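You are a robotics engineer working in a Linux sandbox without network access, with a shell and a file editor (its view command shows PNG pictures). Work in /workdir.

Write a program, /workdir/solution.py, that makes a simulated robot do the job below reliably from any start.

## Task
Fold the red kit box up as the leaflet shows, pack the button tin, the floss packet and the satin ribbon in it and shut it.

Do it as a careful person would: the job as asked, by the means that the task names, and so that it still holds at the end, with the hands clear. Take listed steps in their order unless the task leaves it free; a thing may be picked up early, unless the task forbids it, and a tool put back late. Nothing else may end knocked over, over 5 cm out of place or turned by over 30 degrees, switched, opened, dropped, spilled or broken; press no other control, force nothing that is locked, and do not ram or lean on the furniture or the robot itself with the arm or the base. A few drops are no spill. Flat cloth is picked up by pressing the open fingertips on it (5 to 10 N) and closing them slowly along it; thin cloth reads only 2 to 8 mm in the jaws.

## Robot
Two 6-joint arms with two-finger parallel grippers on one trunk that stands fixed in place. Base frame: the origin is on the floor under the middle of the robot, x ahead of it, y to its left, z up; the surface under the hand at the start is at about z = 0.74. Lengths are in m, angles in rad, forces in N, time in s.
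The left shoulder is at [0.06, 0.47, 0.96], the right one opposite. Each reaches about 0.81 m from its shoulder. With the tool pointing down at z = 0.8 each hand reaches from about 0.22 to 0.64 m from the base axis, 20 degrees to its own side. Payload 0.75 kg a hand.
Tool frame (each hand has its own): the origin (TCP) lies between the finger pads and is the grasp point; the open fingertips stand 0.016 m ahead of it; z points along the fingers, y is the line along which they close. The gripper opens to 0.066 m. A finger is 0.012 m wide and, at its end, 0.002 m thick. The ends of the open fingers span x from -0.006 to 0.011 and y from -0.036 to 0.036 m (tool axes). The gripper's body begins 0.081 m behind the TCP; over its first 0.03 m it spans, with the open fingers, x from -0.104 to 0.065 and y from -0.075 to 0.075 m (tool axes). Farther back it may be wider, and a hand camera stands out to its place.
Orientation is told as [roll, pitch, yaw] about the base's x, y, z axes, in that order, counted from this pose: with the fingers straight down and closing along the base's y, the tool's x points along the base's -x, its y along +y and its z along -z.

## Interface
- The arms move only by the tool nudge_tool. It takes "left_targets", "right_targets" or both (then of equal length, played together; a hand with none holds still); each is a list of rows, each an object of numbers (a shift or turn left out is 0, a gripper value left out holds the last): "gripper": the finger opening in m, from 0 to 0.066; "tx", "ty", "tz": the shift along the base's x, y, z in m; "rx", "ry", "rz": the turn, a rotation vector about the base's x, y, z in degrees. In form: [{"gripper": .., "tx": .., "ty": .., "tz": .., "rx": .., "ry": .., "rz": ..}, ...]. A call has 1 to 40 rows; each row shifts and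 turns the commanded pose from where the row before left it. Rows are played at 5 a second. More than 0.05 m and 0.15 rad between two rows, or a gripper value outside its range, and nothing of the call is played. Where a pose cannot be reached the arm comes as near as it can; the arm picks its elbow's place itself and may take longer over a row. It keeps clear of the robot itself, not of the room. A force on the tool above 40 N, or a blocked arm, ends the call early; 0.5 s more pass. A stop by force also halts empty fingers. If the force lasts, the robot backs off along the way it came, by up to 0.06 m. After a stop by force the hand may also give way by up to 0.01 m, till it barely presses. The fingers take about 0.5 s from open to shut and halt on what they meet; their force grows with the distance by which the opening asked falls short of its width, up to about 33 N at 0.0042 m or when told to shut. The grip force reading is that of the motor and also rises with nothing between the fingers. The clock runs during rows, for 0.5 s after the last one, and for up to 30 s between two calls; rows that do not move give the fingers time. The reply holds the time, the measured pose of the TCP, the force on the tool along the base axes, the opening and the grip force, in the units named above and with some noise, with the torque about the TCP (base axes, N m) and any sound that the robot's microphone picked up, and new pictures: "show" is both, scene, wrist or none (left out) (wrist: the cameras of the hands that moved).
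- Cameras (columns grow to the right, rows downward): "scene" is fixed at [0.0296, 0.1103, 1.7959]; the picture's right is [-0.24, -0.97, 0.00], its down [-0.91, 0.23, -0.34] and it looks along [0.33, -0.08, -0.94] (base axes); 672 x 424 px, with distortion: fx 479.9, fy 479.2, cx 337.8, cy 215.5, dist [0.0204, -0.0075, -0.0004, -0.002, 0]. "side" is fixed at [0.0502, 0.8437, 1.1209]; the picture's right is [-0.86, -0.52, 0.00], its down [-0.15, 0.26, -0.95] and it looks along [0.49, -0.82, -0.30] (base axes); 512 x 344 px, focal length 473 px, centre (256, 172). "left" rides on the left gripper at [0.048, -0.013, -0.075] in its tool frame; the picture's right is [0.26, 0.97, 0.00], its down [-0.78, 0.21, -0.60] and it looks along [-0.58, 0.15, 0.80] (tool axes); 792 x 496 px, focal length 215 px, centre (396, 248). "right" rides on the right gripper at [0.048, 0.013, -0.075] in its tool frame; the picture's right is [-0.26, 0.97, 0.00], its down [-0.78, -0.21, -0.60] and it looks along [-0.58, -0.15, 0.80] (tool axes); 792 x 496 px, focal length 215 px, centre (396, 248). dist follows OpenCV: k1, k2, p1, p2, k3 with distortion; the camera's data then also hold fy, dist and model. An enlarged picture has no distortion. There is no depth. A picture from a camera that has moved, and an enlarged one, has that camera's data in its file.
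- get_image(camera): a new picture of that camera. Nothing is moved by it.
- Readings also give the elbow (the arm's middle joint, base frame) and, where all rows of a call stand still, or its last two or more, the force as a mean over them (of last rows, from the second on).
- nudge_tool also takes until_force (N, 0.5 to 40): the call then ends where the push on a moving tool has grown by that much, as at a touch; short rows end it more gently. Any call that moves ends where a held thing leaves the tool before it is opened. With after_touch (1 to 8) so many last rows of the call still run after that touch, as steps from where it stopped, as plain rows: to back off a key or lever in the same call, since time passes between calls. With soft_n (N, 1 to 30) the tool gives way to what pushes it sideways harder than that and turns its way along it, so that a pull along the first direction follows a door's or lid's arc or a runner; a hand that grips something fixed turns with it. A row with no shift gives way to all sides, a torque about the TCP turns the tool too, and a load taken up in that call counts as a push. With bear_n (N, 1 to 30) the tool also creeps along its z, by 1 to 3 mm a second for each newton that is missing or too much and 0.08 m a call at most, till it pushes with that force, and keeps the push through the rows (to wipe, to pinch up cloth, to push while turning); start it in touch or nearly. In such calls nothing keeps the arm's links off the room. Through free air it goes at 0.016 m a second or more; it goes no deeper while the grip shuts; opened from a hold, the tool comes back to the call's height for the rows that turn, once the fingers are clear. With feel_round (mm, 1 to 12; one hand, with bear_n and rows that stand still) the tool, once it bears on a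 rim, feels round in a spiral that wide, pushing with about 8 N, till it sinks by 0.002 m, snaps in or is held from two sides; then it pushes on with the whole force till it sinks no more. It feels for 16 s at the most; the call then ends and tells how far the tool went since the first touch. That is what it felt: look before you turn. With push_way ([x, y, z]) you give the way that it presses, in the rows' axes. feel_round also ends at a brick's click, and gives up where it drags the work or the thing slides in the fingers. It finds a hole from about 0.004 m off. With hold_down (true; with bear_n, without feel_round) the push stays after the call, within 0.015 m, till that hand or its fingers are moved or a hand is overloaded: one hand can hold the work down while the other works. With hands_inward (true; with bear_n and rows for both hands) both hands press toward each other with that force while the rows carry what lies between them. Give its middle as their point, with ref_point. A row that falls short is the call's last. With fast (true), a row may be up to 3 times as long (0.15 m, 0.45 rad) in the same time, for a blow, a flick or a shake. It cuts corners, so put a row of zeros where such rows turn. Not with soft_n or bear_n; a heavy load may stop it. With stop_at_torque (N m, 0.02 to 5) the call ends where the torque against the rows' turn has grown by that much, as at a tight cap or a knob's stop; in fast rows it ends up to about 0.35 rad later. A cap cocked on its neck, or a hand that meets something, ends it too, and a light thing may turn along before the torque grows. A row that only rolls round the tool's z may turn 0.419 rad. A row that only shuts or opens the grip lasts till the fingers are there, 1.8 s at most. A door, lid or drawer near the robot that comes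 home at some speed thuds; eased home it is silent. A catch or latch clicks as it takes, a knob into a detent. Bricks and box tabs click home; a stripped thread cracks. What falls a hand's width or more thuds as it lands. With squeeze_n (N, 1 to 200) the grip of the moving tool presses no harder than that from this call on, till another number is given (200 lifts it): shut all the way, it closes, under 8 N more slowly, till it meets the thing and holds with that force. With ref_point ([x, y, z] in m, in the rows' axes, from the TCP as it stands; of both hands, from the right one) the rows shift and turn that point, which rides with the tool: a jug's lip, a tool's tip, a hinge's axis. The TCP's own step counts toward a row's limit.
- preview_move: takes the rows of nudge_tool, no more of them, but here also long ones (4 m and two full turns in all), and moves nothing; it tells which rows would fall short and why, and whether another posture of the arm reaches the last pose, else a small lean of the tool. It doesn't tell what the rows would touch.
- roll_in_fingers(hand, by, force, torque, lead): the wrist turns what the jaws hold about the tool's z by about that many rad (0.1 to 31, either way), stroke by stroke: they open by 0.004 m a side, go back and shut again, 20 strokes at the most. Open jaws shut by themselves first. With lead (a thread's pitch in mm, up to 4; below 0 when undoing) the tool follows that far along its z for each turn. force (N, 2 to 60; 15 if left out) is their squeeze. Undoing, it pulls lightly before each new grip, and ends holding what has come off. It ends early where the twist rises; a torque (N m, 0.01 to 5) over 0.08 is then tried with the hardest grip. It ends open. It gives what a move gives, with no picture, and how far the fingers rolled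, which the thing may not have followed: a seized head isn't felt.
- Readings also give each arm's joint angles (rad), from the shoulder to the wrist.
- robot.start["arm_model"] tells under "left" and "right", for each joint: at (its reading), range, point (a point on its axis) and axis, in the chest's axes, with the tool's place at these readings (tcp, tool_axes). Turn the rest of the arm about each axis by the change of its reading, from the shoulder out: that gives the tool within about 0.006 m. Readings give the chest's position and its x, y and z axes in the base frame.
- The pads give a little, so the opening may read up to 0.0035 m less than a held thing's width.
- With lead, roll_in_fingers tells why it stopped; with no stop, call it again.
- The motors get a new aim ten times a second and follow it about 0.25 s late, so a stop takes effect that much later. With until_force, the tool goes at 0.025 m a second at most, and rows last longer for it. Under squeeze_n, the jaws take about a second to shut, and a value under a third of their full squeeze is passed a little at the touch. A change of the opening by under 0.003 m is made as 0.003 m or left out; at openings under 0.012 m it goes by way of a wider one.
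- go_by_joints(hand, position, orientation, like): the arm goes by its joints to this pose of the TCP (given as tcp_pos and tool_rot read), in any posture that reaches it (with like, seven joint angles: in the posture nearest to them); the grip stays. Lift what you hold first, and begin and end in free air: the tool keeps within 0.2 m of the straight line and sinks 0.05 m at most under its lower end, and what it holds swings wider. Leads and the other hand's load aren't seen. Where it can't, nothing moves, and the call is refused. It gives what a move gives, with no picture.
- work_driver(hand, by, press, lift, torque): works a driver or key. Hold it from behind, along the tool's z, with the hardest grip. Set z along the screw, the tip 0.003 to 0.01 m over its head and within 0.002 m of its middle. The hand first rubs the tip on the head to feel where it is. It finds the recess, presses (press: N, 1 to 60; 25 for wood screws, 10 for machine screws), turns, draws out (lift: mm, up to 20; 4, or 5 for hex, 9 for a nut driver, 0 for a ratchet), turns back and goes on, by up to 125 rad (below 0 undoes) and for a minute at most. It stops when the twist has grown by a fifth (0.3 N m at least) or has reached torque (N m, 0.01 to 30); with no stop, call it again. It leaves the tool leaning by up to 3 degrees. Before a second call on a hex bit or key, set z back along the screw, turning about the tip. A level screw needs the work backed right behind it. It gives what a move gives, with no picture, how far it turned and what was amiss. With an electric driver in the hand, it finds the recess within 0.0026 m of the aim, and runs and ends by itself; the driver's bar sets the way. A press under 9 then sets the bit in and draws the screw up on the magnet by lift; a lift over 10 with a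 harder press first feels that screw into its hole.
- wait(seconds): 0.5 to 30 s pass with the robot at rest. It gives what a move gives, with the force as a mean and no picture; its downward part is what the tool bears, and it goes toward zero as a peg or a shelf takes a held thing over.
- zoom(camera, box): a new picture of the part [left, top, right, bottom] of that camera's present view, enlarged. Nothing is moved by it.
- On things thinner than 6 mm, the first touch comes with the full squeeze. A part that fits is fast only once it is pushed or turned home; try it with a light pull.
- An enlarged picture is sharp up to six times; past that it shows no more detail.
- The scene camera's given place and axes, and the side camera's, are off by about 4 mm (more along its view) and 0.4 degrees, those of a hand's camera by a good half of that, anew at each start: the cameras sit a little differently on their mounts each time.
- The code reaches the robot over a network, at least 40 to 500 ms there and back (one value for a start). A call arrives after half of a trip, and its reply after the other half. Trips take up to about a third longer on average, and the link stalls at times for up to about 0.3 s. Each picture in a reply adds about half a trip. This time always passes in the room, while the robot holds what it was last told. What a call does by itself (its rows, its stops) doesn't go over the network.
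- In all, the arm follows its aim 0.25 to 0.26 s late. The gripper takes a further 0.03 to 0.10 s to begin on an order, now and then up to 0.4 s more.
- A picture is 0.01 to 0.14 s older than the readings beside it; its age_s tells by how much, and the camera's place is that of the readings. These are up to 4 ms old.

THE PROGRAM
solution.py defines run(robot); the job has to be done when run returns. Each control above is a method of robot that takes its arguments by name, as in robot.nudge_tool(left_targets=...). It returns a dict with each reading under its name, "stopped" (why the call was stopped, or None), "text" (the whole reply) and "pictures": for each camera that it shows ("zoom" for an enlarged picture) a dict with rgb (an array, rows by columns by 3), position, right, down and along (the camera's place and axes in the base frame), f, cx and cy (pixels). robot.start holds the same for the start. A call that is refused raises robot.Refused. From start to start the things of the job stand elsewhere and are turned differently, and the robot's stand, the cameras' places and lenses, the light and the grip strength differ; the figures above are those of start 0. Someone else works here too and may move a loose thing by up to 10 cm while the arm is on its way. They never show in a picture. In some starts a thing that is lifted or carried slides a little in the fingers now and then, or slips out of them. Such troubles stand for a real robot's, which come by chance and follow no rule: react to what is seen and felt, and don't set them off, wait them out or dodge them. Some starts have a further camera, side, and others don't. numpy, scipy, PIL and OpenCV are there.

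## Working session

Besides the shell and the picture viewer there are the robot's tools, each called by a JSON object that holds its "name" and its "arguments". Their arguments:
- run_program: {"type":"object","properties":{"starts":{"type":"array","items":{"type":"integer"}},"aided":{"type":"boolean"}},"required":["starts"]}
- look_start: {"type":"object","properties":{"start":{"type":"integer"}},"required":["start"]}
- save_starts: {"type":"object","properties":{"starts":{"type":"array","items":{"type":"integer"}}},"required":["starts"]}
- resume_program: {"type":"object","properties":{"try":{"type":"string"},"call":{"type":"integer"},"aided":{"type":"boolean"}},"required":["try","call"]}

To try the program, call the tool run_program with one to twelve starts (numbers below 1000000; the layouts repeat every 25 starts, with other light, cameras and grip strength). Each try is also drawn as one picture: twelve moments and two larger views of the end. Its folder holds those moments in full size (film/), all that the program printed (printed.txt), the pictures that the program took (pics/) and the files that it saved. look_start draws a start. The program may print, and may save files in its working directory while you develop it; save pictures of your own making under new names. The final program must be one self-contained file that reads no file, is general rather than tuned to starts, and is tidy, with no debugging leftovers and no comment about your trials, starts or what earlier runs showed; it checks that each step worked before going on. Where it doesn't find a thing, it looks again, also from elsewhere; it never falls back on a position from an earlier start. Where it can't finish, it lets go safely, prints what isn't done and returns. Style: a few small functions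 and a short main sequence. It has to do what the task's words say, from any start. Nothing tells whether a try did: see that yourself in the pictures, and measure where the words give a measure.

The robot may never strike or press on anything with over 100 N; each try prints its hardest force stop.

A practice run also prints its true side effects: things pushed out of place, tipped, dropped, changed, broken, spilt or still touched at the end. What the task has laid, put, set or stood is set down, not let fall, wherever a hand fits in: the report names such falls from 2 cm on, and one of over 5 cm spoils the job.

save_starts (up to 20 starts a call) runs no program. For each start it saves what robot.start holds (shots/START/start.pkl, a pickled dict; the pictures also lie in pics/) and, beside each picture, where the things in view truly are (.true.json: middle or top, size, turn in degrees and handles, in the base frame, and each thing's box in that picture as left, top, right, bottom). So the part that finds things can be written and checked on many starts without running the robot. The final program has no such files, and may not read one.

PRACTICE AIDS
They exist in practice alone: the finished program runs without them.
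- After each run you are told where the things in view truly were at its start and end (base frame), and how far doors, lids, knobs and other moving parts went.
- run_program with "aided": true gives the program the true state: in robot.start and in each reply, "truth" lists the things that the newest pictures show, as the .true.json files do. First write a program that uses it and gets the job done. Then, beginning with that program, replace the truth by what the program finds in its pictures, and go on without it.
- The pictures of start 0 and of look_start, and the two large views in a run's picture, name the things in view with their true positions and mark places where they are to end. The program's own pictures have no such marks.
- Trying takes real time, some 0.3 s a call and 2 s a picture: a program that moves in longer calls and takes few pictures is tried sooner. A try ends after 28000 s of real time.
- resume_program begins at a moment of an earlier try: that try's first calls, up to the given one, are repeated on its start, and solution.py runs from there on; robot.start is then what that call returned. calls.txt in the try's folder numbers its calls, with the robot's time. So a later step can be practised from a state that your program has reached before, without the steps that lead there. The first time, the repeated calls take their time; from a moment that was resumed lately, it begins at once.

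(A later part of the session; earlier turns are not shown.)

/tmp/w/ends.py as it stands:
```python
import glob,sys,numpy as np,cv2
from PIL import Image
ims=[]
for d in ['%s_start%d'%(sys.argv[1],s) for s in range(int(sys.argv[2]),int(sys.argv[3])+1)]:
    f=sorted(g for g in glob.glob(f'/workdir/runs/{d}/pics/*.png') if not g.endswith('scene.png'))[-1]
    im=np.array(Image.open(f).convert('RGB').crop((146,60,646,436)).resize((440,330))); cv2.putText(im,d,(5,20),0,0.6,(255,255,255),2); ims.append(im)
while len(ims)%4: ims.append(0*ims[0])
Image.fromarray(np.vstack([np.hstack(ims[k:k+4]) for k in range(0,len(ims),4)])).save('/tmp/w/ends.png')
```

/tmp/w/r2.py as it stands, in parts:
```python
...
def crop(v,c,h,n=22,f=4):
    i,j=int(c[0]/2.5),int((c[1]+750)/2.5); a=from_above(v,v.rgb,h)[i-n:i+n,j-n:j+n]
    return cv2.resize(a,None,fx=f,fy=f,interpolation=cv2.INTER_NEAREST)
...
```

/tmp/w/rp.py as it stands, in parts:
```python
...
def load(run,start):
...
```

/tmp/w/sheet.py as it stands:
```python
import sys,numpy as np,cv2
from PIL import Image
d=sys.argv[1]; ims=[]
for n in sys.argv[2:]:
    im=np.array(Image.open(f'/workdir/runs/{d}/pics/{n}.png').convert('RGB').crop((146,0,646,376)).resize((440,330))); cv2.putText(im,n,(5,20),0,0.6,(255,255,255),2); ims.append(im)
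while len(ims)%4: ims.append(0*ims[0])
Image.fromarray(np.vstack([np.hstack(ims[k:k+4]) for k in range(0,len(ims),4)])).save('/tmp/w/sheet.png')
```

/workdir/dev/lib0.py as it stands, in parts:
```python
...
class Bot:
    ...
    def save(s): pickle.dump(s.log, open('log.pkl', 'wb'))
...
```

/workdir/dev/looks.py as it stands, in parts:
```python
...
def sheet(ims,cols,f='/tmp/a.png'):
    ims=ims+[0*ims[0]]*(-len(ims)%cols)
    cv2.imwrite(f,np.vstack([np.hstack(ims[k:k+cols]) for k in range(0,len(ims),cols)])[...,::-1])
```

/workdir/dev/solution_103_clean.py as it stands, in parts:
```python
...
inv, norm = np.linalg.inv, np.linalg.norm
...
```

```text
truly, at the end (base frame, m): red kit box middle [0.396, 0.009, 0.741], turned -178.0 degrees; button tin middle [0.421, 0.04, 0.751], turned 91.0 degrees; red kit box inside top [0.396, 0.008, 0.742], turned -178.0 degrees; floss packet middle [0.367, 0.026, 0.751], turned -88.0 degrees; satin ribbon middle [0.417, -0.033, 0.751], turned -132.0 degrees; corner post middle [0.37, -0.85, 0.793], turned -90.0 degrees; red kit box wall top middle [0.393, 0.092, 0.793], turned to 89.6 degrees (shut 90.0, open 0.0); red kit box right front ear middle [0.341, 0.089, 0.767], turned to 89.6 degrees (shut 90.0, open 0.0)
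truly, parts that move: red kit box right back ear turns from 90 (shut) to 0 (open) degrees: 0 at the start, -22.2 to 166.5 on the way, 96.9 at the end; red kit box right lid wing turns from 90 (shut) to 0 (open) degrees: 0 at the start, 0 to 157 on the way, 93.3 at the end; red kit box right side turns from 90 (shut) to 0 (open) degrees: -0 at the start, -0 to 147 on the way, 89.3 at the end; red kit box back wall turns from 90 (shut) to 0 (open) degrees: -0 at the start, -0.8 to 90.6 on the way, 88.4 at the end; red kit box lid turns from 90 (shut) to 0 (open) degrees: 0 at the start, -1.6 to 91.7 on the way, 91.7 at the end; red kit box inner wall turns from 90 (shut) to 0 (open) degrees: -0 at the start, -0 to 129 on the way, 89.6 at the end; red kit box wall top turns from 90 (shut) to 0 (open) degrees: -0 at the start, -0.1 to 91.1 on the way, 89.6 at the end; red kit box front wall turns from 90 (shut) to 0 (open) degrees: -0 at the start, -0 to 90.5 on the way, 89.5 at the end
The box is folded, packed and shut.

start 245: the program ran to its end; ended at 1307 s after 462 calls; force stops 0; side effects: none; picture: runs/104_start245/film.png
truly, at the start (base frame, m): red kit box middle [0.449, 0.012, 0.741], turned -10.0 degrees; button tin middle [0.516, 0.443, 0.749], turned 37.0 degrees; red kit box inside top [0.449, 0.014, 0.742], turned -10.0 degrees; floss packet middle [0.701, 0.288, 0.749], turned 72.0 degrees; satin ribbon middle [0.43, -0.344, 0.749], turned 40.0 degrees; red kit box left lid wing middle [0.389, 0.247, 0.741], turned to 0.0 degrees (shut 90.0, open 0.0); red kit box lid middle [0.485, 0.227, 0.741], turned to 0.0 degrees (shut 90.0, open 0.0); red kit box left back ear middle [0.362, 0.139, 0.741], turned to 0.0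 degrees (shut 90.0, open 0.0); red kit box back wall middle [0.468, 0.122, 0.741], turned to -0.0 degrees (shut 90.0, open 0.0); red kit box lid flap middle [0.503, 0.329, 0.741], turned to 0.0 degrees (shut 90.0, open 0.0); red kit box right lid wing middle [0.583, 0.215, 0.741], turned to 0.0 degrees (shut 90.0, open 0.0); red kit box right back ear middle [0.573, 0.103, 0.741], turned to 0.0 degrees (shut 90.0, open 0.0); red kit box left side middle [0.344, 0.03, 0.741], turned to -0.0 degrees (shut 90.0, open 0.0); red kit box left front ear middle [0.326, -0.08, 0.741], turned to -0.0 degrees (shut 90.0, open 0.0); red kit box right side middle [0.555, -0.005, 0.741], turned to -0.0 degrees (shut 90.0, open 0.0); red kit box front wall middle [0.431, -0.097, 0.741], turned to -0.0 degrees (shut 90.0, open 0.0)
truly, at the end (base frame, m): red kit box middle [0.395, -0.01, 0.741], turned -2.0 degrees; button tin middle [0.422, 0.021, 0.751], turned 87.0 degrees; red kit box inside top [0.395, -0.009, 0.742], turned -2.0 degrees; floss packet middle [0.368, 0.013, 0.751], turned 88.0 degrees; satin ribbon middle [0.416, -0.051, 0.751], turned 129.0 degrees; corner post middle [0.42, -0.8, 0.793], turned -90.0 degrees; red kit box wall top middle [0.392, -0.093, 0.793], turned to 94.8 degrees (shut 90.0, open 0.0); red kit box left front ear middle [0.34, -0.091, 0.767], turned to 89.6 degrees (shut 90.0, open 0.0)
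truly, parts that move: red kit box left lid wing turns from 90 (shut) to 0 (open) degrees: 0 at the start, 0 to 159.9 on the way, 95.1 at the end; red kit box lid turns from 90 (shut) to 0 (open) degrees: 0 at the start, -1.4 to 94.3 on the way, 94.3 at the end; red kit box left back ear turns from 90 (shut) to 0 (open) degrees: 0 at the start, -28.2 to 164.1 on the way, 89.7 at the end; red kit box back wall turns from 90 (shut) to 0 (open) degrees: -0 at the start, -0.7 to 90.6 on the way, 87.8 at the end; red kit box lid flap turns from 90 (shut) to 0 (open) degrees: 0 at the start, -15.2 to 113.6 on the way, 85.5 at the end; red kit box right lid wing turns from 90 (shut) to 0 (open) degrees: 0 at the start, 0 to 156.9 on the way, 93.2 at the end; red kit box right back ear turns from 90 (shut) to 0 (open) degrees: 0 at the start, -7.3 to 164 on the way, 89.8 at the end; red kit box left side turns from 90 (shut) to 0 (open) degrees: -0 at the start, -0 to 150.2 on the way, 89.6 at the end
Trouble: stopped in row 5 (left hand): the held thing left the tool; the commanded pose is now the measured one
The box is folded, packed and shut.
```

```bash
cd /workdir; cp solution.py dev/solution_104_clean.py; rm -rf dev/src_104; cp -r src dev/src_104; python3 /tmp/w/ends.py 104 233 245; cat /tmp/w/full.py; for s in 242 243 245; do echo; echo $s; ls runs/104_start$s/pics | grep png | sed 's/.png//; s/_left/L/; s/_right/R/; s/_scene/S/' | tr '\n' ' '; done
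```

```text
"""full.py run start [srcdir]: replay an unaided run's pictures through the program"""
import sys,glob,json,pickle,os,inspect
run_,start=sys.argv[1:3]; D=f'/workdir/runs/{run_}_start{start}'
exec(compile(open(D+'/solution.py').read(),'solution.py','exec'))
from PIL import Image
np.set_printoptions(precision=1,suppress=True,linewidth=200)
def picture(f): return dict(json.load(open(f[:-3]+'json')),rgb=np.array(Image.open(f).convert('RGB')))
files=sorted(f for f in glob.glob(D+'/pics/*.png') if '/000' not in f)
CALLS=[l.split() for l in open(D+'/calls.txt') if l[0].isdigit()]
IMG=[int(c[0]) for c in CALLS if c[3]=='get_image']; assert len(IMG)==len(files)
class End(BaseException): pass
def where(): return '<'.join([s.function for s in inspect.stack(0)[2:12] if s.function not in ('send','go','play','persist','run','<lambda>','<module>')][:4])
class R:
    start=pickle.load(open(f'/workdir/shots/{start}/start.pkl','rb')); n=0; k=0
    class Refused(Exception): pass
    def wait(seconds): R.n+=1
    def nudge_tool(**kw):
        R.n+=1; r={'stopped':None}
        if LO<=R.n<=HI: print('   ',R.n,CALLS[R.n-1][1],' '.join(CALLS[R.n-1][3:])[:60],where())
        for a in job.arms:
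            q,s=a.planned,a.side; r[a.name+'_joint angles']=[-s*q[0],q[1],0,q[2],-s*q[3],q[4],-s*q[5]]
            w=[x['gripper'] for x in kw.get(a.name+'_targets',[]) if 'gripper' in x]; r[a.name+'_gripper_width']=w[-1] if w else a.opening/1000
        for fr in inspect.stack(0):
            L=fr.frame.f_locals
            if fr.function=='grasp' and kw.get('squeeze_n')==8: r[L['arm'].name+'_gripper_width']=ITEMS[L['name']][1]/1000
            if fr.function=='pinch_hem': r[job.front.name+'_gripper_width']=0.005; r['heard']='click click'
        return r
    def get_image(camera):
        R.n+=1; f=files[R.k]
        if IMG[R.k]!=R.n: print('   (call',R.n,'was',IMG[R.k],')'); R.n=IMG[R.k]
        if not f.endswith(camera+'.png'): print('DIVERGED',f,camera); raise End
        R.k+=1; p=picture(f); R.f=os.path.basename(f)[:3]
        if camera!='scene':
            a=job.arms[camera=='right']; z=a.zero; a.zero=np.zeros(6); q=a.inverse(View(p).camera@inv(cin[camera])); a.zero=z
            if q is not None: a.joints=q
        return {'pictures':{camera:p}}
LO,HI=map(int,os.environ.get('TRACE','0 0').split())
job=Job(R); cin={a.name:inv(a.forward(a.joints))@View(R.start['pictures'][a.name]).camera for a in job.arms}
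def abbr(n): return ''.join(w[0] for w in n.split()) if ' ' in n else n
def brief(b): return f"({b.frame[0,3]:.0f},{b.frame[1,3]:.0f},{b.yaw:.1f}) "+' '.join(f"{abbr(n)}={a:.0f}" for n,a in b.angles.items() if abs(a)>1.5)
_look,_agreement=look,agreement; LAST={}; LOOKS={}
def agreement(view,box): LAST.update(view=view,box=box,a=_agreement(view,box)); return LAST['a']
def look(job,arm,*c,doubt=3,**kw):
    before=job.box.folded({})
    try: _look(job,arm,*c,doubt=doubt,**kw)
    finally:
        LOOKS[int(R.f)]=dict(camera=LAST['view'].camera,file=files[R.k-1],before=(before.frame,before.angles),after=(LAST['box'].frame,dict(LAST['box'].angles)),creases=c,doubt=doubt)
        print(R.f,f'#{R.n}',c,brief(LAST['box']),f"a={LAST['a']:.2f}",where().replace('survey<',''))
try:
    for t,place,step in STEPS:
        print('==',t)
        if not persist(job,place,step): break
except (End,IndexError): pass
pickle.dump((LOOKS,job.scene_error,[(a.zero,a.mount) for a in job.arms]),open(f'/tmp/w/looks_{run_}_{start}.pkl','wb'))

242
000L 000R 000S 000_side 004S 006L 009L 012L 015L 018L 022R 025R 027R 030R 033R 036S 037S 038S 041S 044R 047R 052R 059R 070L 071S 076L 082L 089L 095L 101L 109L 110S 119L 120S 124L 130L 138L 139S 144L 152L 154L 161L 162S 171L 172S 174L 182L 187L 193L 199L 204L 210L 215L 221L 231L 232S 237L 244L 245S 250L 257L 258S 281S 283R 285L 286S 319L 320S 324R 330R 331S 339L 340S 344R 350R 351S 359L 360S 364R 369R 380R 387R 388S 396L 397S 401R 406R 411R 418R 424R 425S 433L 434S 438R 443R 448R 453R 460R 461S 466R 472R 473S 481L 482S 486R 498R 506R 510L 512L 516L 517L 522L 525L 527L 532L 533L 538L 541R 543R 548R 549R 554R 557S 560L 578L 579L 
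243
000L 000R 000S 000_side 004S 006L 009L 011L 014L 016L 020R 023R 025R 028R 030R 033S 034S 035S 038S 040L 044L 048L 052L 056R 061R 064R 074R 076R 081R 086R 096L 097S 101L 108L 114L 121L 122S 131L 132S 136L 142L 148L 155L 156S 161L 169L 171L 178L 179S 188L 189S 191L 199L 204L 214L 215S 220L 227L 228S 233L 238L 245L 246S 280L 281S 285R 292R 293S 301L 302S 306R 312R 313S 321L 322S 326R 331R 336R 347R 354R 355S 363L 364S 368R 378L 379S 383R 388R 394R 395S 403L 404S 408R 413R 419R 420S 425R 431R 432S 440L 441S 445R 457R 465R 469L 471L 475L 476L 481L 485L 487L 491L 492L 497L 500R 502R 506R 507R 512R 515S 518L 536L 537L 
245
000L 000R 000S 000_side 004S 006L 009L 011L 014L 017L 021R 023R 026R 029R 032R 035S 036S 037S 047R 048S 053R 060R 068R 069S 080R 081S 086R 092R 100R 101S 106R 114R 116R 124R 125S 134R 135S 137R 145R 151R 161R 162S 167R 174R 175S 180R 187R 188S 223R 224S 228L 235L 236S 244R 245S 249L 255L 256S 264R 265S 269L 274L 280L 290L 298L 299S 307R 308S 312L 317L 324L 325S 333R 334S 338L 343L 350L 351S 356L 362L 363S 371R 372S 376L 388L 396L 400L 402L 415R 418L 420L 424L 425L 430L 434L 436L 442L 444L 450L 452L 456L 457L 463L 466R 468R 472R 473R 478R 481S 484R 502R 503R Traceback (most recent call last):
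  File "/tmp/w/ends.py", line 5, in <module>
    f=sorted(g for g in glob.glob(f'/workdir/runs/{d}/pics/*.png') if not g.endswith('scene.png'))[-1]
      ~~~~~~~~~~~~~~~~~~~~~~~~~~~~~~~~~~~~~~~~~~~~~~~~~~~~~~~~~~~~~~~~~~~~~~~~~~~~~~~~~~~~~~~~~~~~^^^^
IndexError: list index out of range
```

View /tmp/w/ends.png

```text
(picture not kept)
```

```bash
cd /workdir; cat > /tmp/w/ends.py <<'E'
import sys,glob,numpy as np,cv2,os
from PIL import Image
ims=[]
for d in sorted(glob.glob(f'/workdir/runs/{sys.argv[1]}_start*')):
    f=sorted(g for g in glob.glob(d+'/pics/*.png') if not g.endswith('scene.png'))[-1]
    im=np.array(Image.open(f).convert('RGB').crop((196,0,596,170))); cv2.putText(im,os.path.basename(d),(5,160),0,0.6,(255,255,255),2); ims.append(im)
while len(ims)%4: ims.append(0*ims[0])
Image.fromarray(np.vstack([np.hstack(ims[k:k+4]) for k in range(0,len(ims),4)])).save('/tmp/w/ends.png')
E
python3 /tmp/w/ends.py 104; for d in runs/104_start*; do echo $d $(ls $d/pics | grep png | tail -5 | tr '\n' ' '); done
```

```text
runs/104_start233 493_right.png 496_scene.png 499_right.png 517_right.png 518_right.png
runs/104_start235 539_right.png 542_scene.png 545_left.png 563_left.png 564_left.png
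runs/104_start236 478_right.png 481_scene.png 484_left.png 502_left.png 503_left.png
runs/104_start237 469_right.png 472_scene.png 475_left.png 493_left.png 494_left.png
runs/104_start238 479_right.png 482_scene.png 485_left.png 503_left.png 504_left.png
runs/104_start239 474_right.png 477_scene.png 480_left.png 498_left.png 499_left.png
runs/104_start240 488_right.png 491_scene.png 494_left.png 512_left.png 513_left.png
runs/104_start241 571_right.png 574_scene.png 577_left.png 595_left.png 596_left.png
runs/104_start242 554_right.png 557_scene.png 560_left.png 578_left.png 579_left.png
runs/104_start243 512_right.png 515_scene.png 518_left.png 536_left.png 537_left.png
runs/104_start244 448_right.png 451_scene.png 454_left.png 472_left.png 473_left.png
runs/104_start245 478_right.png 481_scene.png 484_right.png 502_right.png 503_right.png
```

View /tmp/w/ends.png

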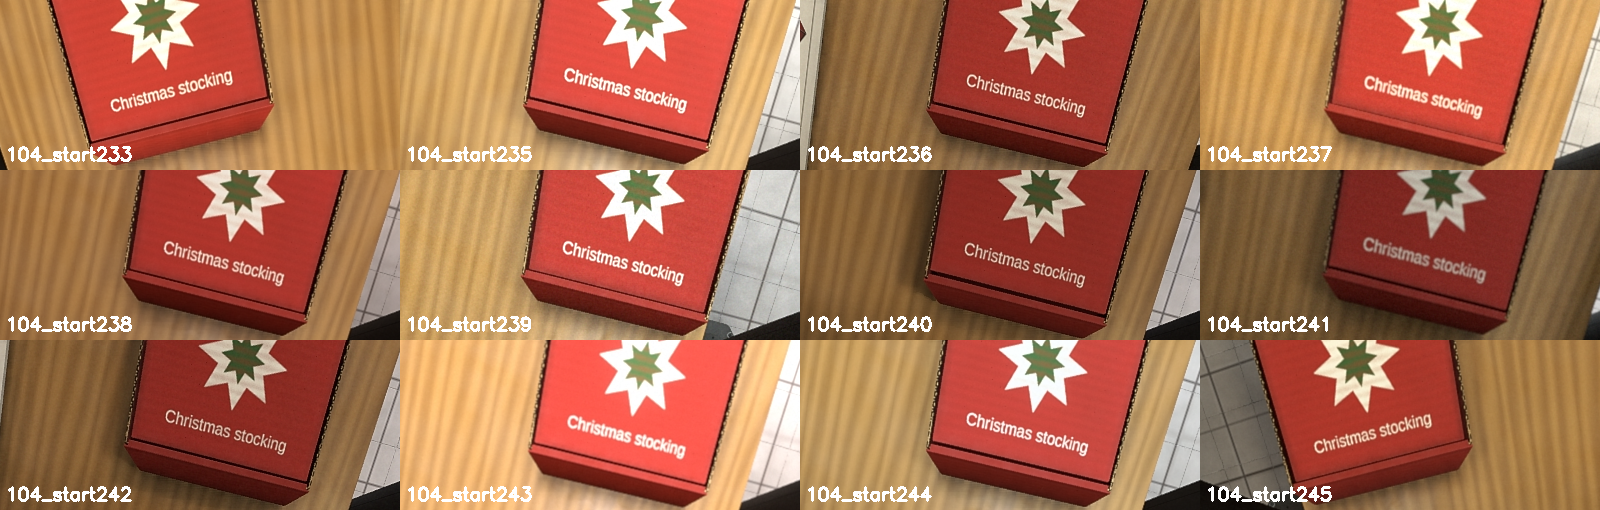

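{"name": "save_starts", "arguments": {"starts": [233,241,242,243]}}

```text
shots/233: start.pkl, pics/000_scene.true.json, pics/000_right.true.json, pics/000_left.true.json, pics/000_side.true.json
shots/241: start.pkl, pics/000_scene.true.json, pics/000_right.true.json, pics/000_left.true.json, pics/000_side.true.json
shots/242: start.pkl, pics/000_scene.true.json, pics/000_right.true.json, pics/000_left.true.json, pics/000_side.true.json
shots/243: start.pkl, pics/000_scene.true.json, pics/000_right.true.json, pics/000_left.true.json, pics/000_side.true.json
```

```bash
cd /workdir; (TRACE="232 262" python3 /tmp/w/full.py 104 242 > /tmp/w/f242.txt 2>&1 &  TRACE="325 350" python3 /tmp/w/full.py 104 243 > /tmp/w/f243.txt 2>&1 & python3 /tmp/w/full.py 104 241 > /tmp/w/f241.txt 2>&1 & python3 /tmp/w/full.py 103 233 > /tmp/w/f233.txt 2>&1 & wait); tail -42 /tmp/w/f242.txt | cut -c1-170; echo ======; tail -32 /tmp/w/f243.txt | cut -c1-190; echo =====; tail -6 /tmp/w/f233.txt | cut -c1-200; echo ====; tail -22 /tmp/w/f241.txt | cut -c1-190
```

```text
152 #121 ('far front ear',) (385,65,-0.8) fs=80 ffe=74 ns=89 nfe=-13 a=0.99 crease<fold_front_ear<fold_front_ears
154 #123 ('near front ear',) (385,65,-0.8) fs=80 ffe=74 ns=90 nfe=-13 a=0.99 crease<fold_front_ear<fold_front_ears
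161 #129 ('near front ear',) (385,65,-0.8) fs=80 ffe=74 ns=86 nfe=73 a=0.99 crease<fold_front_ear<fold_front_ears
== fold the front wall
171 #138 () (396,-22,-0.9) fs=80 ffe=74 ns=85 nfe=72 a=0.99 slide<bring
174 #141 ('front',) (396,-21,-0.9) fs=80 ffe=74 ns=85 nfe=73 a=0.99 crease<fold_front_wall
182 #148 ('inner',) (396,-21,-0.8) fs=80 ffe=74 ns=86 nfe=73 a=0.91 set_ajar<push<crease<fold_front_wall
187 #153 ('inner',) (397,-21,-0.7) fs=80 ffe=74 ns=86 nfe=73 a=0.92 set_ajar<push<crease<fold_front_wall
193 #158 ('inner',) (396,-20,-0.8) fs=80 ffe=74 ns=86 nfe=73 a=0.74 set_ajar<push<crease<fold_front_wall
199 #163 ('inner',) (397,-20,-0.7) fs=80 ffe=74 ns=86 nfe=73 a=0.93 set_ajar<push<crease<fold_front_wall
204 #168 ('inner',) (396,-20,-0.7) fs=80 ffe=74 ns=86 nfe=73 a=0.93 set_ajar<push<crease<fold_front_wall
210 #173 ('inner',) (396,-20,-0.8) fs=80 ffe=74 ns=86 nfe=73 a=0.73 set_ajar<push<crease<fold_front_wall
215 #178 ('inner',) (397,-20,-0.8) fs=80 ffe=74 ns=86 nfe=73 a=0.91 set_ajar<push<crease<fold_front_wall
221 #183 ('inner',) (397,-19,-0.7) inner=25 fs=80 ffe=74 fbe=2 ns=85 nfe=74 a=0.87 set_ajar<push<crease<fold_front_wall
231 #192 ('front',) (397,-20,-0.8) front=42 inner=25 fs=78 ffe=76 fbe=2 ns=80 nfe=78 a=0.96 crease<fold_front_wall
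== fold the inner wall
237 #198 ('inner',) (398,-20,-0.8) inner=22 fs=77 ffe=76 fbe=2 ns=80 nfe=79 a=0.97 crease<fold_inner_wall
244 #204 ('inner',) (397,-20,-0.8) rim=45 inner=76 fs=77 ffe=75 fbe=2 ns=80 nfe=78 a=0.94 crease<fold_inner_wall
== stand the front wall up
250 #210 ('front',) (398,-19,-0.8) front=14 rim=45 inner=70 fs=77 ffe=76 fbe=2 ns=80 nfe=78 a=0.85 crease<stand_front_wall
257 #216 ('front',) (398,-19,-0.8) front=44 rim=45 inner=72 fs=77 ffe=76 fbe=2 ns=79 nfe=78 a=1.00 crease<stand_front_wall
== lock the front wall
    232 682.7 nudge_tool let_up<seat_tabs<lock_front_wall
    233 688.0 nudge_tool seat_tabs<lock_front_wall
    234 689.3 nudge_tool fly<fly<seat_tabs<lock_front_wall
    235 691.2 nudge_tool seat_tabs<lock_front_wall
    236 697.5 nudge_tool seat_tabs<lock_front_wall
    237 699.0 nudge_tool grip<seat_tabs<lock_front_wall
    238 700.5 nudge_tool grip<seat_tabs<lock_front_wall
    239 700.9 get_image seat_tabs<lock_front_wall
    240 706.2 nudge_tool grip<seat_tabs<lock_front_wall
    241 706.6 get_image grip<seat_tabs<lock_front_wall
    242 712.1 nudge_tool seat_tabs<lock_front_wall
    243 712.5 get_image grip<seat_tabs<lock_front_wall
    244 715.6 get_image grip<seat_tabs<lock_front_wall
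    245 720.4 nudge_tool grip<seat_tabs<lock_front_wall
    246 722.7 nudge_tool seat_tabs<lock_front_wall
    247 726.0 nudge_tool grip<lock_front_wall
    248 729.3 nudge_tool fly<fly<stand_by<survey
   (call 249 was 239 )
DIVERGED /workdir/runs/104_start242/pics/281_scene.png left
258 #239 ('front',) (398,-19,-0.8) front=90 rim=90 inner=180 fs=90 ffe=90 fbe=2 ns=90 nfe=90 a=1.00 front_stands<lock_front_wall
======
233 #200 ('front',) (397,-23,-1.0) front=5 rim=45 inner=77 fs=77 ffe=76 fbe=-3 ns=80 nfe=80 a=0.87 crease<stand_front_wall
238 #205 ('front',) (398,-23,-0.8) front=15 rim=45 inner=80 fs=76 ffe=76 ns=79 nfe=80 a=0.75 set_ajar<push<crease<stand_front_wall
245 #211 ('front',) (397,-21,-0.8) front=45 rim=45 inner=76 fs=76 ffe=76 ns=80 nfe=80 a=0.98 crease<stand_front_wall
== lock the front wall
280 #244 ('front',) (397,-25,-1.8) front=88 rim=90 inner=180 fs=90 ffe=90 ns=90 nfe=90 a=0.99 front_stands<lock_front_wall
== turn the far back ear in
285 #249 ('far back ear',) (396,-23,-1.7) front=90 rim=90 inner=180 fs=90 ffe=90 ns=90 nfe=90 a=0.85 crease<fold_back_ear
292 #255 ('far back ear',) (396,-23,-1.8) front=90 rim=90 inner=180 fs=90 ffe=90 fbe=98 ns=90 nfe=90 a=0.89 crease<fold_back_ear
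== turn the near back ear in
301 #264 () (424,2,-0.3) front=90 rim=90 inner=180 fs=90 ffe=90 fbe=98 ns=90 nfe=90 a=1.00 slide<bring
306 #269 ('near back ear',) (424,3,-0.3) front=90 rim=90 inner=180 fs=90 ffe=90 fbe=98 ns=90 nfe=90 nbe=-15 a=1.00 crease<fold_back_ear
312 #275 ('near back ear',) (424,3,-0.4) front=90 rim=90 inner=180 fs=90 ffe=90 fbe=98 ns=90 nfe=90 nbe=97 a=1.00 crease<fold_back_ear
== fold the back wall
321 #284 () (388,81,-0.1) front=90 rim=90 inner=180 fs=90 ffe=90 fbe=98 ns=90 nfe=90 nbe=97 a=1.00 slide<bring
326 #289 ('flap',) (388,81,-0.1) front=90 rim=90 inner=180 flap=-2 fs=90 ffe=90 fbe=98 ns=90 nfe=90 nbe=97 a=1.00 fold_back_wall
331 #294 ('flap',) (388,81,-0.1) front=90 rim=90 inner=180 fs=90 ffe=90 fbe=98 ns=90 nfe=90 nbe=97 a=0.98 set_ajar<fold_back_wall
336 #299 ('flap',) (387,82,0.1) front=90 rim=90 inner=180 flap=30 fs=90 ffe=90 fbe=98 ns=90 nfe=90 nbe=97 a=1.00 set_ajar<fold_back_wall
347 #309 ('back',) (390,80,-0.3) front=90 rim=90 inner=180 back=92 flap=-16 fs=90 ffe=90 fbe=98 ns=90 nfe=90 nbe=97 a=0.83 fold_back_wall
354 #316 ('flap',) (387,80,-0.7) front=90 rim=90 inner=180 flap=13 fs=90 ffe=90 fbe=98 ns=90 nfe=90 nbe=97 a=0.76 fold_back_wall
== fold the far wing
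363 #325 () (394,131,0.9) front=90 rim=90 inner=180 flap=13 fs=90 ffe=90 fbe=98 ns=90 nfe=90 nbe=97 a=1.00 slide<bring
    327 851.1 nudge_tool fly<fly<press<hold_lid_down
    328 853.1 nudge_tool press<hold_lid_down<fold_wing
    329 854.3 nudge_tool fly<fly<stand_by<survey
368 #330 ('far wing',) (394,129,1.2) front=90 rim=90 inner=180 flap=13 fs=90 ffe=90 fbe=98 fw=-2 ns=90 nfe=90 nbe=97 a=1.00 crease<fold_flap<fold_wing
    331 858.1 nudge_tool fly<fly<lift_edge<set_ajar
    332 862.0 nudge_tool lift_edge<set_ajar<push<crease
    333 863.0 nudge_tool lift_edge<set_ajar<push<crease
    334 864.6 nudge_tool lift_edge<set_ajar<push<crease
   (call 335 was 340 )
DIVERGED /workdir/runs/104_start243/pics/378_left.png right
368 #340 ('far wing',) (394,129,1.2) front=90 rim=90 inner=180 flap=13 fs=90 ffe=90 fbe=98 fw=15 ns=90 nfe=90 nbe=97 a=1.00 set_ajar<push<crease<fold_flap
=====
== pack the satin ribbon
496 #452 () (400,-9,-0.0) front=90 rim=90 inner=180 back=35 flap=65 fs=90 ffe=90 fbe=100 fw=91 ns=90 nfe=90 nbe=99 nw=93 a=0.37 put<relocate<pack
== shut the box
509 #464 () (400,-10,-0.2) front=90 rim=90 inner=180 back=35 flap=65 fs=90 ffe=90 fbe=100 fw=91 ns=90 nfe=90 nbe=99 nw=93 a=1.00 shut
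527 #481 ('back', 'lid') (400,-9,-0.6) front=90 rim=90 inner=180 back=98 lid=77 flap=90 fs=90 ffe=90 fbe=100 fw=91 ns=90 nfe=90 nbe=99 nw=93 a=0.98 lid_gap<shut
534 #488 ('back', 'lid') (400,-10,-0.8) front=90 rim=90 inner=180 back=77 lid=101 flap=90 fs=90 ffe=90 fbe=100 fw=91 ns=90 nfe=90 nbe=99 nw=93 a=0.99 lid_gap<shut
====
453 #410 () (433,163,-0.3) front=90 rim=90 inner=180 flap=10 fs=90 ffe=90 fbe=98 fw=92 ns=90 nfe=90 nbe=99 a=0.99 slide<bring
458 #415 ('near wing',) (430,165,-0.3) front=90 rim=90 inner=180 flap=10 fs=90 ffe=90 fbe=98 fw=92 ns=90 nfe=90 nbe=99 a=1.00 crease<fold_flap<fold_wing
463 #420 ('near wing',) (429,165,-0.2) front=90 rim=90 inner=180 flap=10 fs=90 ffe=90 fbe=98 fw=92 ns=90 nfe=90 nbe=99 nw=9 a=1.00 set_ajar<push<crease<fold_flap
469 #426 ('near wing',) (430,165,-0.4) front=90 rim=90 inner=180 flap=10 fs=90 ffe=90 fbe=98 fw=92 ns=90 nfe=90 nbe=99 nw=94 a=1.00 crease<fold_flap<fold_wing
== fold the lid's flap
475 #432 ('flap',) (431,163,-0.3) front=90 rim=90 inner=180 flap=12 fs=90 ffe=90 fbe=98 fw=92 ns=90 nfe=90 nbe=99 nw=94 a=0.99 crease<fold_flap<fold_lid_flap
481 #438 ('flap',) (431,163,-0.3) front=90 rim=90 inner=180 flap=63 fs=90 ffe=90 fbe=98 fw=92 ns=90 nfe=90 nbe=99 nw=94 a=0.97 crease<fold_flap<fold_lid_flap
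== stand the lid up
490 #447 () (403,8,-0.6) front=90 rim=90 inner=180 flap=63 fs=90 ffe=90 fbe=98 fw=92 ns=90 nfe=90 nbe=99 nw=94 a=0.99 slide<bring
498 #455 () (393,-2,-0.0) front=90 rim=90 inner=180 flap=63 fs=90 ffe=90 fbe=98 fw=92 ns=90 nfe=90 nbe=99 nw=94 a=1.00 slide<bring
503 #460 ('back',) (392,-2,-0.0) front=90 rim=90 inner=180 flap=63 fs=90 ffe=90 fbe=98 fw=92 ns=90 nfe=90 nbe=99 nw=94 a=0.96 stand_lid
515 #472 ('back',) (393,-4,-0.0) front=90 rim=90 inner=180 back=21 flap=63 fs=90 ffe=90 fbe=98 fw=92 ns=90 nfe=90 nbe=99 nw=94 a=0.95 stand_lid
523 #479 ('back',) (393,-4,-0.1) front=90 rim=90 inner=180 back=32 flap=63 fs=90 ffe=90 fbe=98 fw=92 ns=90 nfe=90 nbe=99 nw=94 a=0.97 stand_lid
== pack the button tin
533 #489 () (392,-4,0.0) front=90 rim=90 inner=180 back=32 flap=63 fs=90 ffe=90 fbe=98 fw=92 ns=90 nfe=90 nbe=99 nw=94 a=0.57 put<relocate<pack
== pack the floss packet
549 #504 () (393,0,-0.2) front=90 rim=90 inner=180 back=32 flap=63 fs=90 ffe=90 fbe=98 fw=92 ns=90 nfe=90 nbe=99 nw=94 a=0.95 put<relocate<pack
== pack the satin ribbon
565 #520 () (392,-1,-0.1) front=90 rim=90 inner=180 back=32 flap=63 fs=90 ffe=90 fbe=98 fw=92 ns=90 nfe=90 nbe=99 nw=94 a=0.98 put<relocate<pack
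== shut the box
577 #532 () (394,-2,0.1) front=90 rim=90 inner=180 back=32 flap=63 fs=90 ffe=90 fbe=98 fw=92 ns=90 nfe=90 nbe=99 nw=94 a=0.99 shut
595 #549 ('back', 'lid') (394,-4,1.1) front=90 rim=90 inner=180 back=94 lid=83 flap=90 fs=90 ffe=90 fbe=98 fw=92 ns=90 nfe=90 nbe=99 nw=94 a=1.00 lid_gap<shut
```

```bash
cd /workdir; (TRACE="216 233" python3 /tmp/w/full.py 104 242 > /tmp/w/f242.txt 2>&1); grep -A19 "lock the front wall" /tmp/w/f242.txt | cut -c1-120; sed -n 326,348p runs/104_start243/calls.txt | tr '\n' ';'; ls runs/104_start243/film runs/104_start242/film | tr '\n' ' '; python3 /tmp/w/sheet.py 104_start243 368_right 378_left 383_right 388_right; cp /tmp/w/sheet.png /tmp/w/s1.png; python3 /tmp/w/sheet.py 104_start242 257_left 281_scene 283_right 285_left; python3 -c "
from PIL import Image; import numpy as np
Image.fromarray(np.vstack([np.array(Image.open(f'/tmp/w/{n}.png')) for n in ('s1','sheet')])).save('/tmp/w/sheet.png')"
```

```text
== lock the front wall
    218 637.2 nudge_tool let_up<press<hold<lock_front_wall
    219 640.3 nudge_tool fly<fly<press<hold
    220 642.6 nudge_tool press<hold<lock_front_wall
    221 646.2 nudge_tool fly<fly<stand_side<lock_front_wall
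    222 649.5 nudge_tool stand_side<lock_front_wall
    223 653.2 nudge_tool fly<fly<stand_side<lock_front_wall
    224 656.4 nudge_tool stand_side<lock_front_wall
    225 662.5 nudge_tool fly<fly<raise_front_wall<roll_over
    226 665.6 nudge_tool raise_front_wall<roll_over<lock_front_wall
    227 667.9 nudge_tool roll_over<lock_front_wall
    228 674.8 nudge_tool follow<roll_over<lock_front_wall
    229 676.2 nudge_tool grip<pinch_hem<lock_front_wall
    230 679.2 nudge_tool follow<pinch_hem<lock_front_wall
    231 680.8 nudge_tool pinch_hem<lock_front_wall
    232 682.7 nudge_tool let_up<seat_tabs<lock_front_wall
    233 688.0 nudge_tool seat_tabs<lock_front_wall
   (call 249 was 239 )
DIVERGED /workdir/runs/104_start242/pics/281_scene.png left
258 #239 ('front',) (398,-19,-0.8) front=90 rim=90 inner=180 fs=90 ffe=90 fbe=2 ns=90 nfe=90 a=1.00 front_stands<lock_fr
326 846.3 s get_image;327 851.1 s nudge_tool;328 853.1 s nudge_tool;329 854.3 s nudge_tool;330 854.4 s get_image;331 858.1 s nudge_tool;332 862.0 s nudge_tool;333 863.0 s nudge_tool;334 864.6 s nudge_tool;335 870.6 s nudge_tool;336 871.6 s nudge_tool;337 873.2 s nudge_tool;338 879.2 s nudge_tool;339 883.4 s nudge_tool;340 883.5 s get_image;341 883.7 s get_image;342 888.4 s nudge_tool;343 890.4 s nudge_tool;344 894.5 s nudge_tool;345 894.6 s get_image;346 898.3 s nudge_tool;347 902.3 s nudge_tool;348 903.9 s nudge_tool;runs/104_start242/film: 00_0s.png 01_69s.png 02_132s.png 03_268s.png 04_486s.png 05_632s.png 06_716s.png 07_903s.png 08_1120s.png 09_1259s.png 10_1432s.png 11_1586s.png  runs/104_start243/film: 00_0s.png 01_58s.png 02_98s.png 03_191s.png 04_297s.png 05_421s.png 06_578s.png 07_668s.png 08_782s.png 09_952s.png 10_1108s.png 11_1317s.png 
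```

View /tmp/w/sheet.png

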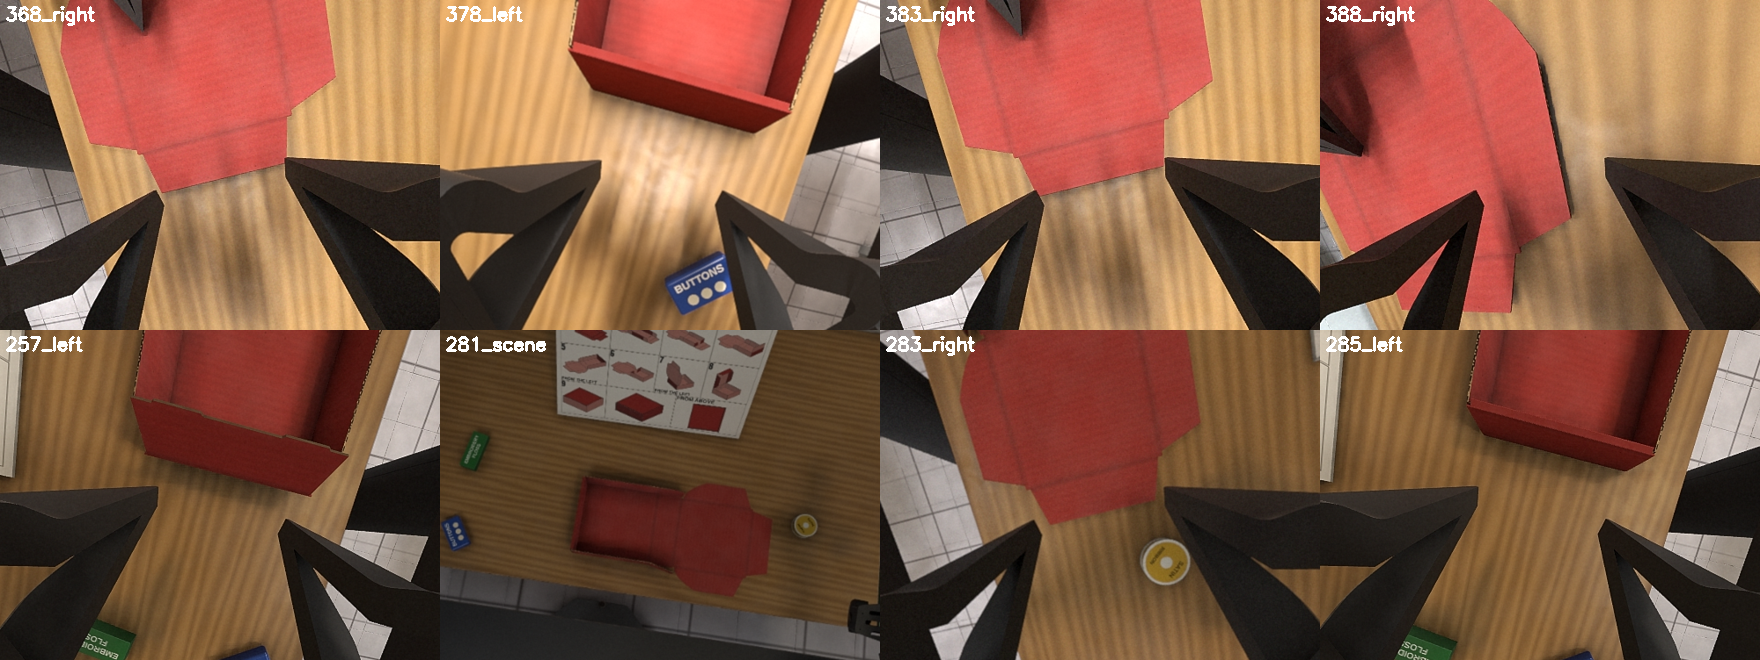

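```bash
cd /workdir; cat dev/harness.py | head -90; ls -d runs/*/dev.pkl | sed 's/_start.*//' | sort | uniq -c | tail -25
```

```text
# ======================= DEV HARNESS =======================
import pickle, traceback, base64, inspect, time
np.set_printoptions(precision=1, suppress=True, linewidth=220)
def short_name(n, side):
    n = n[12:]; r, l = ('near', 'far') if side > 0 else ('far', 'near')
    n = n.replace('right', r).replace('left', l).replace('lid wing', 'wing')
    return {'front wall': 'front', 'wall top': 'rim', 'inner wall': 'inner', 'back wall': 'back', 'lid flap': 'flap'}.get(n, n)
class Proxy:
    def __init__(s, robot): s.r = robot; s.start = robot.start; s.Refused = robot.Refused; s.n = 0; s.truth = robot.start.get('truth'); s.last = robot.start; s.snaps = {}; s.looks = []; s.calls = []; s.known = {}
    def __getattr__(s, name):
        def f(**kw):
            r = getattr(s.r, name)(**kw); s.n += 1
            if r.get('pictures'): s.truth = r.get('truth'); s.known.update({t['name']: t for t in s.truth or []})
            if 'clock' in r: s.last = r
            s.calls.append((s.n, name, kw, {k: v for k, v in r.items() if k != 'pictures'}))
            if r.get('heard') or r['stopped']: print(f'  #{s.n} !!', (r['stopped'] or '')[:150], r.get('heard') or '', where())
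            return r
        return f
def where(): return '<'.join([s.function for s in inspect.stack(0)[2:9] if s.function not in ('send', 'go', 'play', 'f', 'look', 'survey', 'persist', 'run', '<lambda>')][:3])
def true_box(job):
    side = job.side; T = job.robot.truth or []; ang = dict(job.box.angles); piv = {}; c = None
    for t in T:
        if t['name'] == 'red kit box': c = t
        elif 'now' in t and t['name'].startswith('red kit box'):
            n = short_name(t['name'], side)
            if n in PANELS: piv[n] = 1000 * np.array(t['pivot'])
    for k, t in job.robot.known.items():
        if 'now' in t and k.startswith('red kit box'): ang[short_name(k, side)] = t['now']
    if 'red kit box inner wall' in job.robot.known: ang['inner'] += ang['rim']
    G = getattr(job, 'G', np.eye(4)); b0 = Box(inv(G) @ job.box.frame, ang)
    def f(x):
        b = shifted(b0, x); e = [x * 1e-3]
        if c: e.append(b.frame[:2, 3] - 1000 * np.array(c['centre'][:2]))
        for n, p in piv.items():
            e.append(np.cross(p - b.spot(n, 0, 0), b.way(np.cross(PANELS[n][1], Z), n)) * (1 if PANELS[n][0] == 'base' or abs(ang[PANELS[n][0]]) < 2 else 0.3))
        return np.concatenate(e)
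    return Box(G @ shifted(b0, least_squares(f, np.zeros(3)).x).frame, ang), c, set(piv)
def abbr(n): return ''.join(w[0] for w in n.split()) if ' ' in n else n
def place_of(b): return f"({b.frame[0,3]:.0f},{b.frame[1,3]:.0f},{b.yaw:.1f})"
def brief(b): return place_of(b) + ' ' + ' '.join(f"{abbr(n)}={a:.0f}" for n, a in b.angles.items() if abs(a) > 1.5)
_look, _agreement, _play, _find_item, _persist, _adjust = look, agreement, play, find_item, persist, adjust
LAST = {}; VERB = [0]
def agreement(view, box):
    LAST.update(view=view, box=box, agree=_agreement(view, box)); return LAST['agree']
def look(job, arm, *creases, doubt=3, **kw):
    belief = (job.box.frame, dict(job.box.angles)); LAST.pop('agree', None)
    try: _look(job, arm, *creases, doubt=doubt, **kw)
    finally:
        if 'agree' in LAST:
            e = LAST['box']; b, c, seen = true_box(job); d = e.frame[:2, 3] - b.frame[:2, 3]
            job.robot.looks.append(dict(n=job.robot.n, arm=arm.name, camera=LAST['view'].camera, creases=creases, belief=belief, true=(b.frame, dict(b.angles)), seen=seen, doubt=doubt))
            odd = norm(d) > 3 or abs(e.yaw - b.yaw) > 1.2
            print(f'  #{job.robot.n} {"F" if arm is job.front else "L"}', *(f'{abbr(n)} {e.angles[n]:.0f}/{b.angles[n]:.0f}' for n in creases + ('flap',) * ('lid' in creases)), place_of(e) if odd or not creases else '',
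                  f'ERR {d} {e.yaw - b.yaw:.1f}' if odd else '', f"a={LAST['agree']:.2f}" if LAST['agree'] < 0.7 else '', f"tilt {c['tilt']}" if c and c['tilt'] else '')
def adjust(job, shots):
    LAST['cal'] = (len(shots), round(_adjust(job, shots), 1)); return LAST['cal'][1]
def find_item(view, name, *a):
    p = _find_item(view, name, *a); r = JOB.robot; t = r.known.get(name); w = where(); tp = t and carry(getattr(JOB, 'G', np.eye(4)), 1000 * np.array(t['centre']))
    e = p[:2] - tp[:2] if t and p is not None else None
    if not {'clear_table', 'check_contents'} & set(w.split('<')[:2]) and 'contents_show' not in w or (e is not None and norm(e) > 12):
        print(f'  #{r.n} {name.split()[1]}', p if p is None else p.round(), f'err {e}' if e is not None and norm(e) > 2.5 else '', f"true {tp} {t['yaw']} tilt {t['tilt']}" if t and (p is None or t['tilt']) else '', w.replace('sight<', '').split('<')[0])
    return p
def play(plans, **o):
    try: _play(plans, **o)
    finally:
      for self in plans:
        r = self.robot.last; e = self.tool[:3, 3] - self.goal[:3, 3]
        if VERB[0]: print(f"#{self.robot.n} t={r['clock']:.0f} {self.name[0]} {where()} err{e} rot{rotation_between(self.goal, self.tool)} F{np.array(r[self.name+'_wrist_force'])} w={self.opening:.1f}")
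def snap(job, name):
    st = {k: v for k, v in job.__dict__.items() if k not in ('robot', 'arms', 'box')}
    job.robot.snaps[name] = (job.robot.n, pickle.dumps((st, [{k: v for k, v in a.__dict__.items() if k not in ('robot', 'other')} for a in job.arms], job.box.frame, job.box.angles)))
def restore(job, n, blob):
    st, arms, frame, angles = pickle.loads(base64.b64decode(blob)); job.__dict__.update(st); job.box = Box(frame, angles); job.robot.n = n
    for a, d in zip(job.arms, arms): a.__dict__.update(d)
NAMES = 'cal near far ears front inner stand lock fear near_ear back7 fwing nwing flap back tin floss ribbon shut'.split()
def steps(job, last=None):
    for name, (_, place, step) in list(zip(NAMES, STEPS))[NAMES.index(FROM) + 1 if FROM in NAMES else 0:]:
        if not persist(job, place, step): print('GAVE UP', name); break
        if name == 'cal': job.G = job.box.frame @ inv(true_box(job)[0].frame); print('  cal', LAST['cal'], 'side', job.side, place_of(job.box), 'G', job.box.frame[:2, 3] - carry(inv(job.G), job.box.frame[:3, 3])[:2])
        snap(job, name); print(f'== {name} #{job.robot.n} t={job.robot.last["clock"]:.0f}')
        if name == last: return
    let_go(job); job.scene(); print('END', brief(true_box(job)[0]), f't={job.robot.last["clock"]:.0f}')
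def tip_in_box(job, arm, finger=None):
    T = arm.tool; return carry(inv(job.box.frame), T[:3, 3] + fingertip(T[:3, :3], arm.opening, finger, [-Z])) + [0, 0, CARD / 2]
def force(job, arm): return inv(job.box.frame)[:3, :3] @ job.robot.last[arm.name + '_wrist_force']
def run(robot):
    global JOB
    robot = Proxy(robot); JOB = job = Job(robot)
    try:
     10 runs/057
     10 runs/058
      3 runs/060
      1 runs/061
      1 runs/062
      2 runs/063
     12 runs/064
      1 runs/065
      1 runs/066
     12 runs/067
      8 runs/069
      6 runs/070
      1 runs/071
      1 runs/072
      6 runs/077
      4 runs/081
      4 runs/082
      8 runs/086
      6 runs/087
      8 runs/088
      8 runs/089
      8 runs/090
      8 runs/098
     10 runs/101
      8 runs/102
```

```bash
cd /workdir; tail -22 dev/harness.py; cat > /tmp/w/holdf.py <<'E'
import pickle,glob,numpy as np
np.set_printoptions(precision=0,suppress=True,linewidth=200)
allv=[]
for f in sorted(glob.glob('/workdir/runs/*/dev.pkl')):
    r=f.split('/')[-2]
    if r[:3] not in ('064','067','089','090','098','088'): continue
    calls=pickle.load(open(f,'rb'))[2]
    if len(calls)<300: continue
    spells=[]
    for side in('left','right'):
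        cur=None
        for n,name,kw,rep in calls:
            if side+'_wrist_force' not in rep or name=='get_image': continue
            F=np.linalg.norm(rep[side+'_wrist_force'])
            if side+'_targets' in kw:
                if cur and len(cur)>2: spells.append(cur)
                cur=[F] if F>17 else None
            elif cur is not None: cur.append(F)
    first=np.array([s[0] for s in spells]); mx=np.array([max(s) for s in spells]); allv+=list(zip(first,mx))
    print(r,len(spells),'first',np.percentile(first,[0,50,100]),'max',np.sort(mx)[-4:])
a=np.array(allv); print(np.percentile(a[:,0],[5,50,95,99,100]),np.percentile(a[:,1],[5,50,95,99,100]),np.percentile(a[:,1]-a[:,0],[50,95,99,100]))
E
python3 /tmp/w/holdf.py | tail -32
```

```text
    for a, d in zip(job.arms, arms): a.__dict__.update(d)
NAMES = 'cal near far ears front inner stand lock fear near_ear back7 fwing nwing flap back tin floss ribbon shut'.split()
def steps(job, last=None):
    for name, (_, place, step) in list(zip(NAMES, STEPS))[NAMES.index(FROM) + 1 if FROM in NAMES else 0:]:
        if not persist(job, place, step): print('GAVE UP', name); break
        if name == 'cal': job.G = job.box.frame @ inv(true_box(job)[0].frame); print('  cal', LAST['cal'], 'side', job.side, place_of(job.box), 'G', job.box.frame[:2, 3] - carry(inv(job.G), job.box.frame[:3, 3])[:2])
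        snap(job, name); print(f'== {name} #{job.robot.n} t={job.robot.last["clock"]:.0f}')
        if name == last: return
    let_go(job); job.scene(); print('END', brief(true_box(job)[0]), f't={job.robot.last["clock"]:.0f}')
def tip_in_box(job, arm, finger=None):
    T = arm.tool; return carry(inv(job.box.frame), T[:3, 3] + fingertip(T[:3, :3], arm.opening, finger, [-Z])) + [0, 0, CARD / 2]
def force(job, arm): return inv(job.box.frame)[:3, :3] @ job.robot.last[arm.name + '_wrist_force']
def run(robot):
    global JOB
    robot = Proxy(robot); JOB = job = Job(robot)
    try:
        if RESUME: restore(job, *min(RESUME, key=lambda r: norm(np.subtract(r[0], robot.start['left_joint angles'] + robot.start['right_joint angles'])))[1:])
        if RESUME: snap(job, 'resumed')
        script(job)
    except Exception: print(traceback.format_exc())
    pickle.dump((robot.snaps, robot.looks, robot.calls), open('dev.pkl', 'wb'))
    print('\n' * 3000)
064_start16 14 first [19. 29. 35.] max [34. 34. 34. 37.]
064_start37 13 first [20. 29. 34.] max [32. 32. 33. 35.]
064_start38 14 first [17. 28. 32.] max [31. 31. 32. 33.]
064_start39 14 first [18. 28. 32.] max [31. 31. 32. 34.]
064_start40 13 first [21. 30. 31.] max [32. 32. 33. 33.]
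064_start42 13 first [19. 29. 32.] max [32. 32. 32. 34.]
064_start43 13 first [18. 30. 33.] max [32. 33. 34. 34.]
064_start44 13 first [19. 29. 33.] max [31. 31. 32. 33.]
064_start45 14 first [20. 29. 35.] max [31. 33. 34. 36.]
064_start46 13 first [20. 29. 33.] max [32. 33. 34. 35.]
064_start75 13 first [18. 29. 36.] max [32. 32. 33. 36.]
064_start77 13 first [21. 29. 35.] max [31. 32. 34. 35.]
067_start70 13 first [21. 28. 34.] max [33. 33. 34. 34.]
067_start71 12 first [27. 30. 33.] max [33. 33. 33. 33.]
067_start76 14 first [20. 29. 33.] max [31. 32. 33. 33.]
067_start78 14 first [19. 30. 36.] max [32. 33. 33. 36.]
067_start79 13 first [17. 30. 33.] max [32. 32. 33. 37.]
067_start80 13 first [18. 30. 36.] max [32. 33. 33. 36.]
067_start81 13 first [19. 31. 33.] max [33. 33. 33. 34.]
067_start82 13 first [18. 29. 32.] max [32. 32. 32. 32.]
067_start83 12 first [25. 27. 33.] max [29. 31. 33. 35.]
067_start84 14 first [18. 27. 33.] max [31. 31. 31. 34.]
067_start85 14 first [19. 28. 33.] max [34. 35. 35. 36.]
067_start86 13 first [17. 30. 33.] max [32. 33. 33. 35.]
088_start176 9 first [25. 28. 37.] max [32. 32. 32. 37.]
089_start184 10 first [25. 29. 31.] max [31. 31. 31. 33.]
[20. 29. 33. 36. 37.] [20. 30. 34. 36. 37.] [1. 3. 4. 5.]
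```

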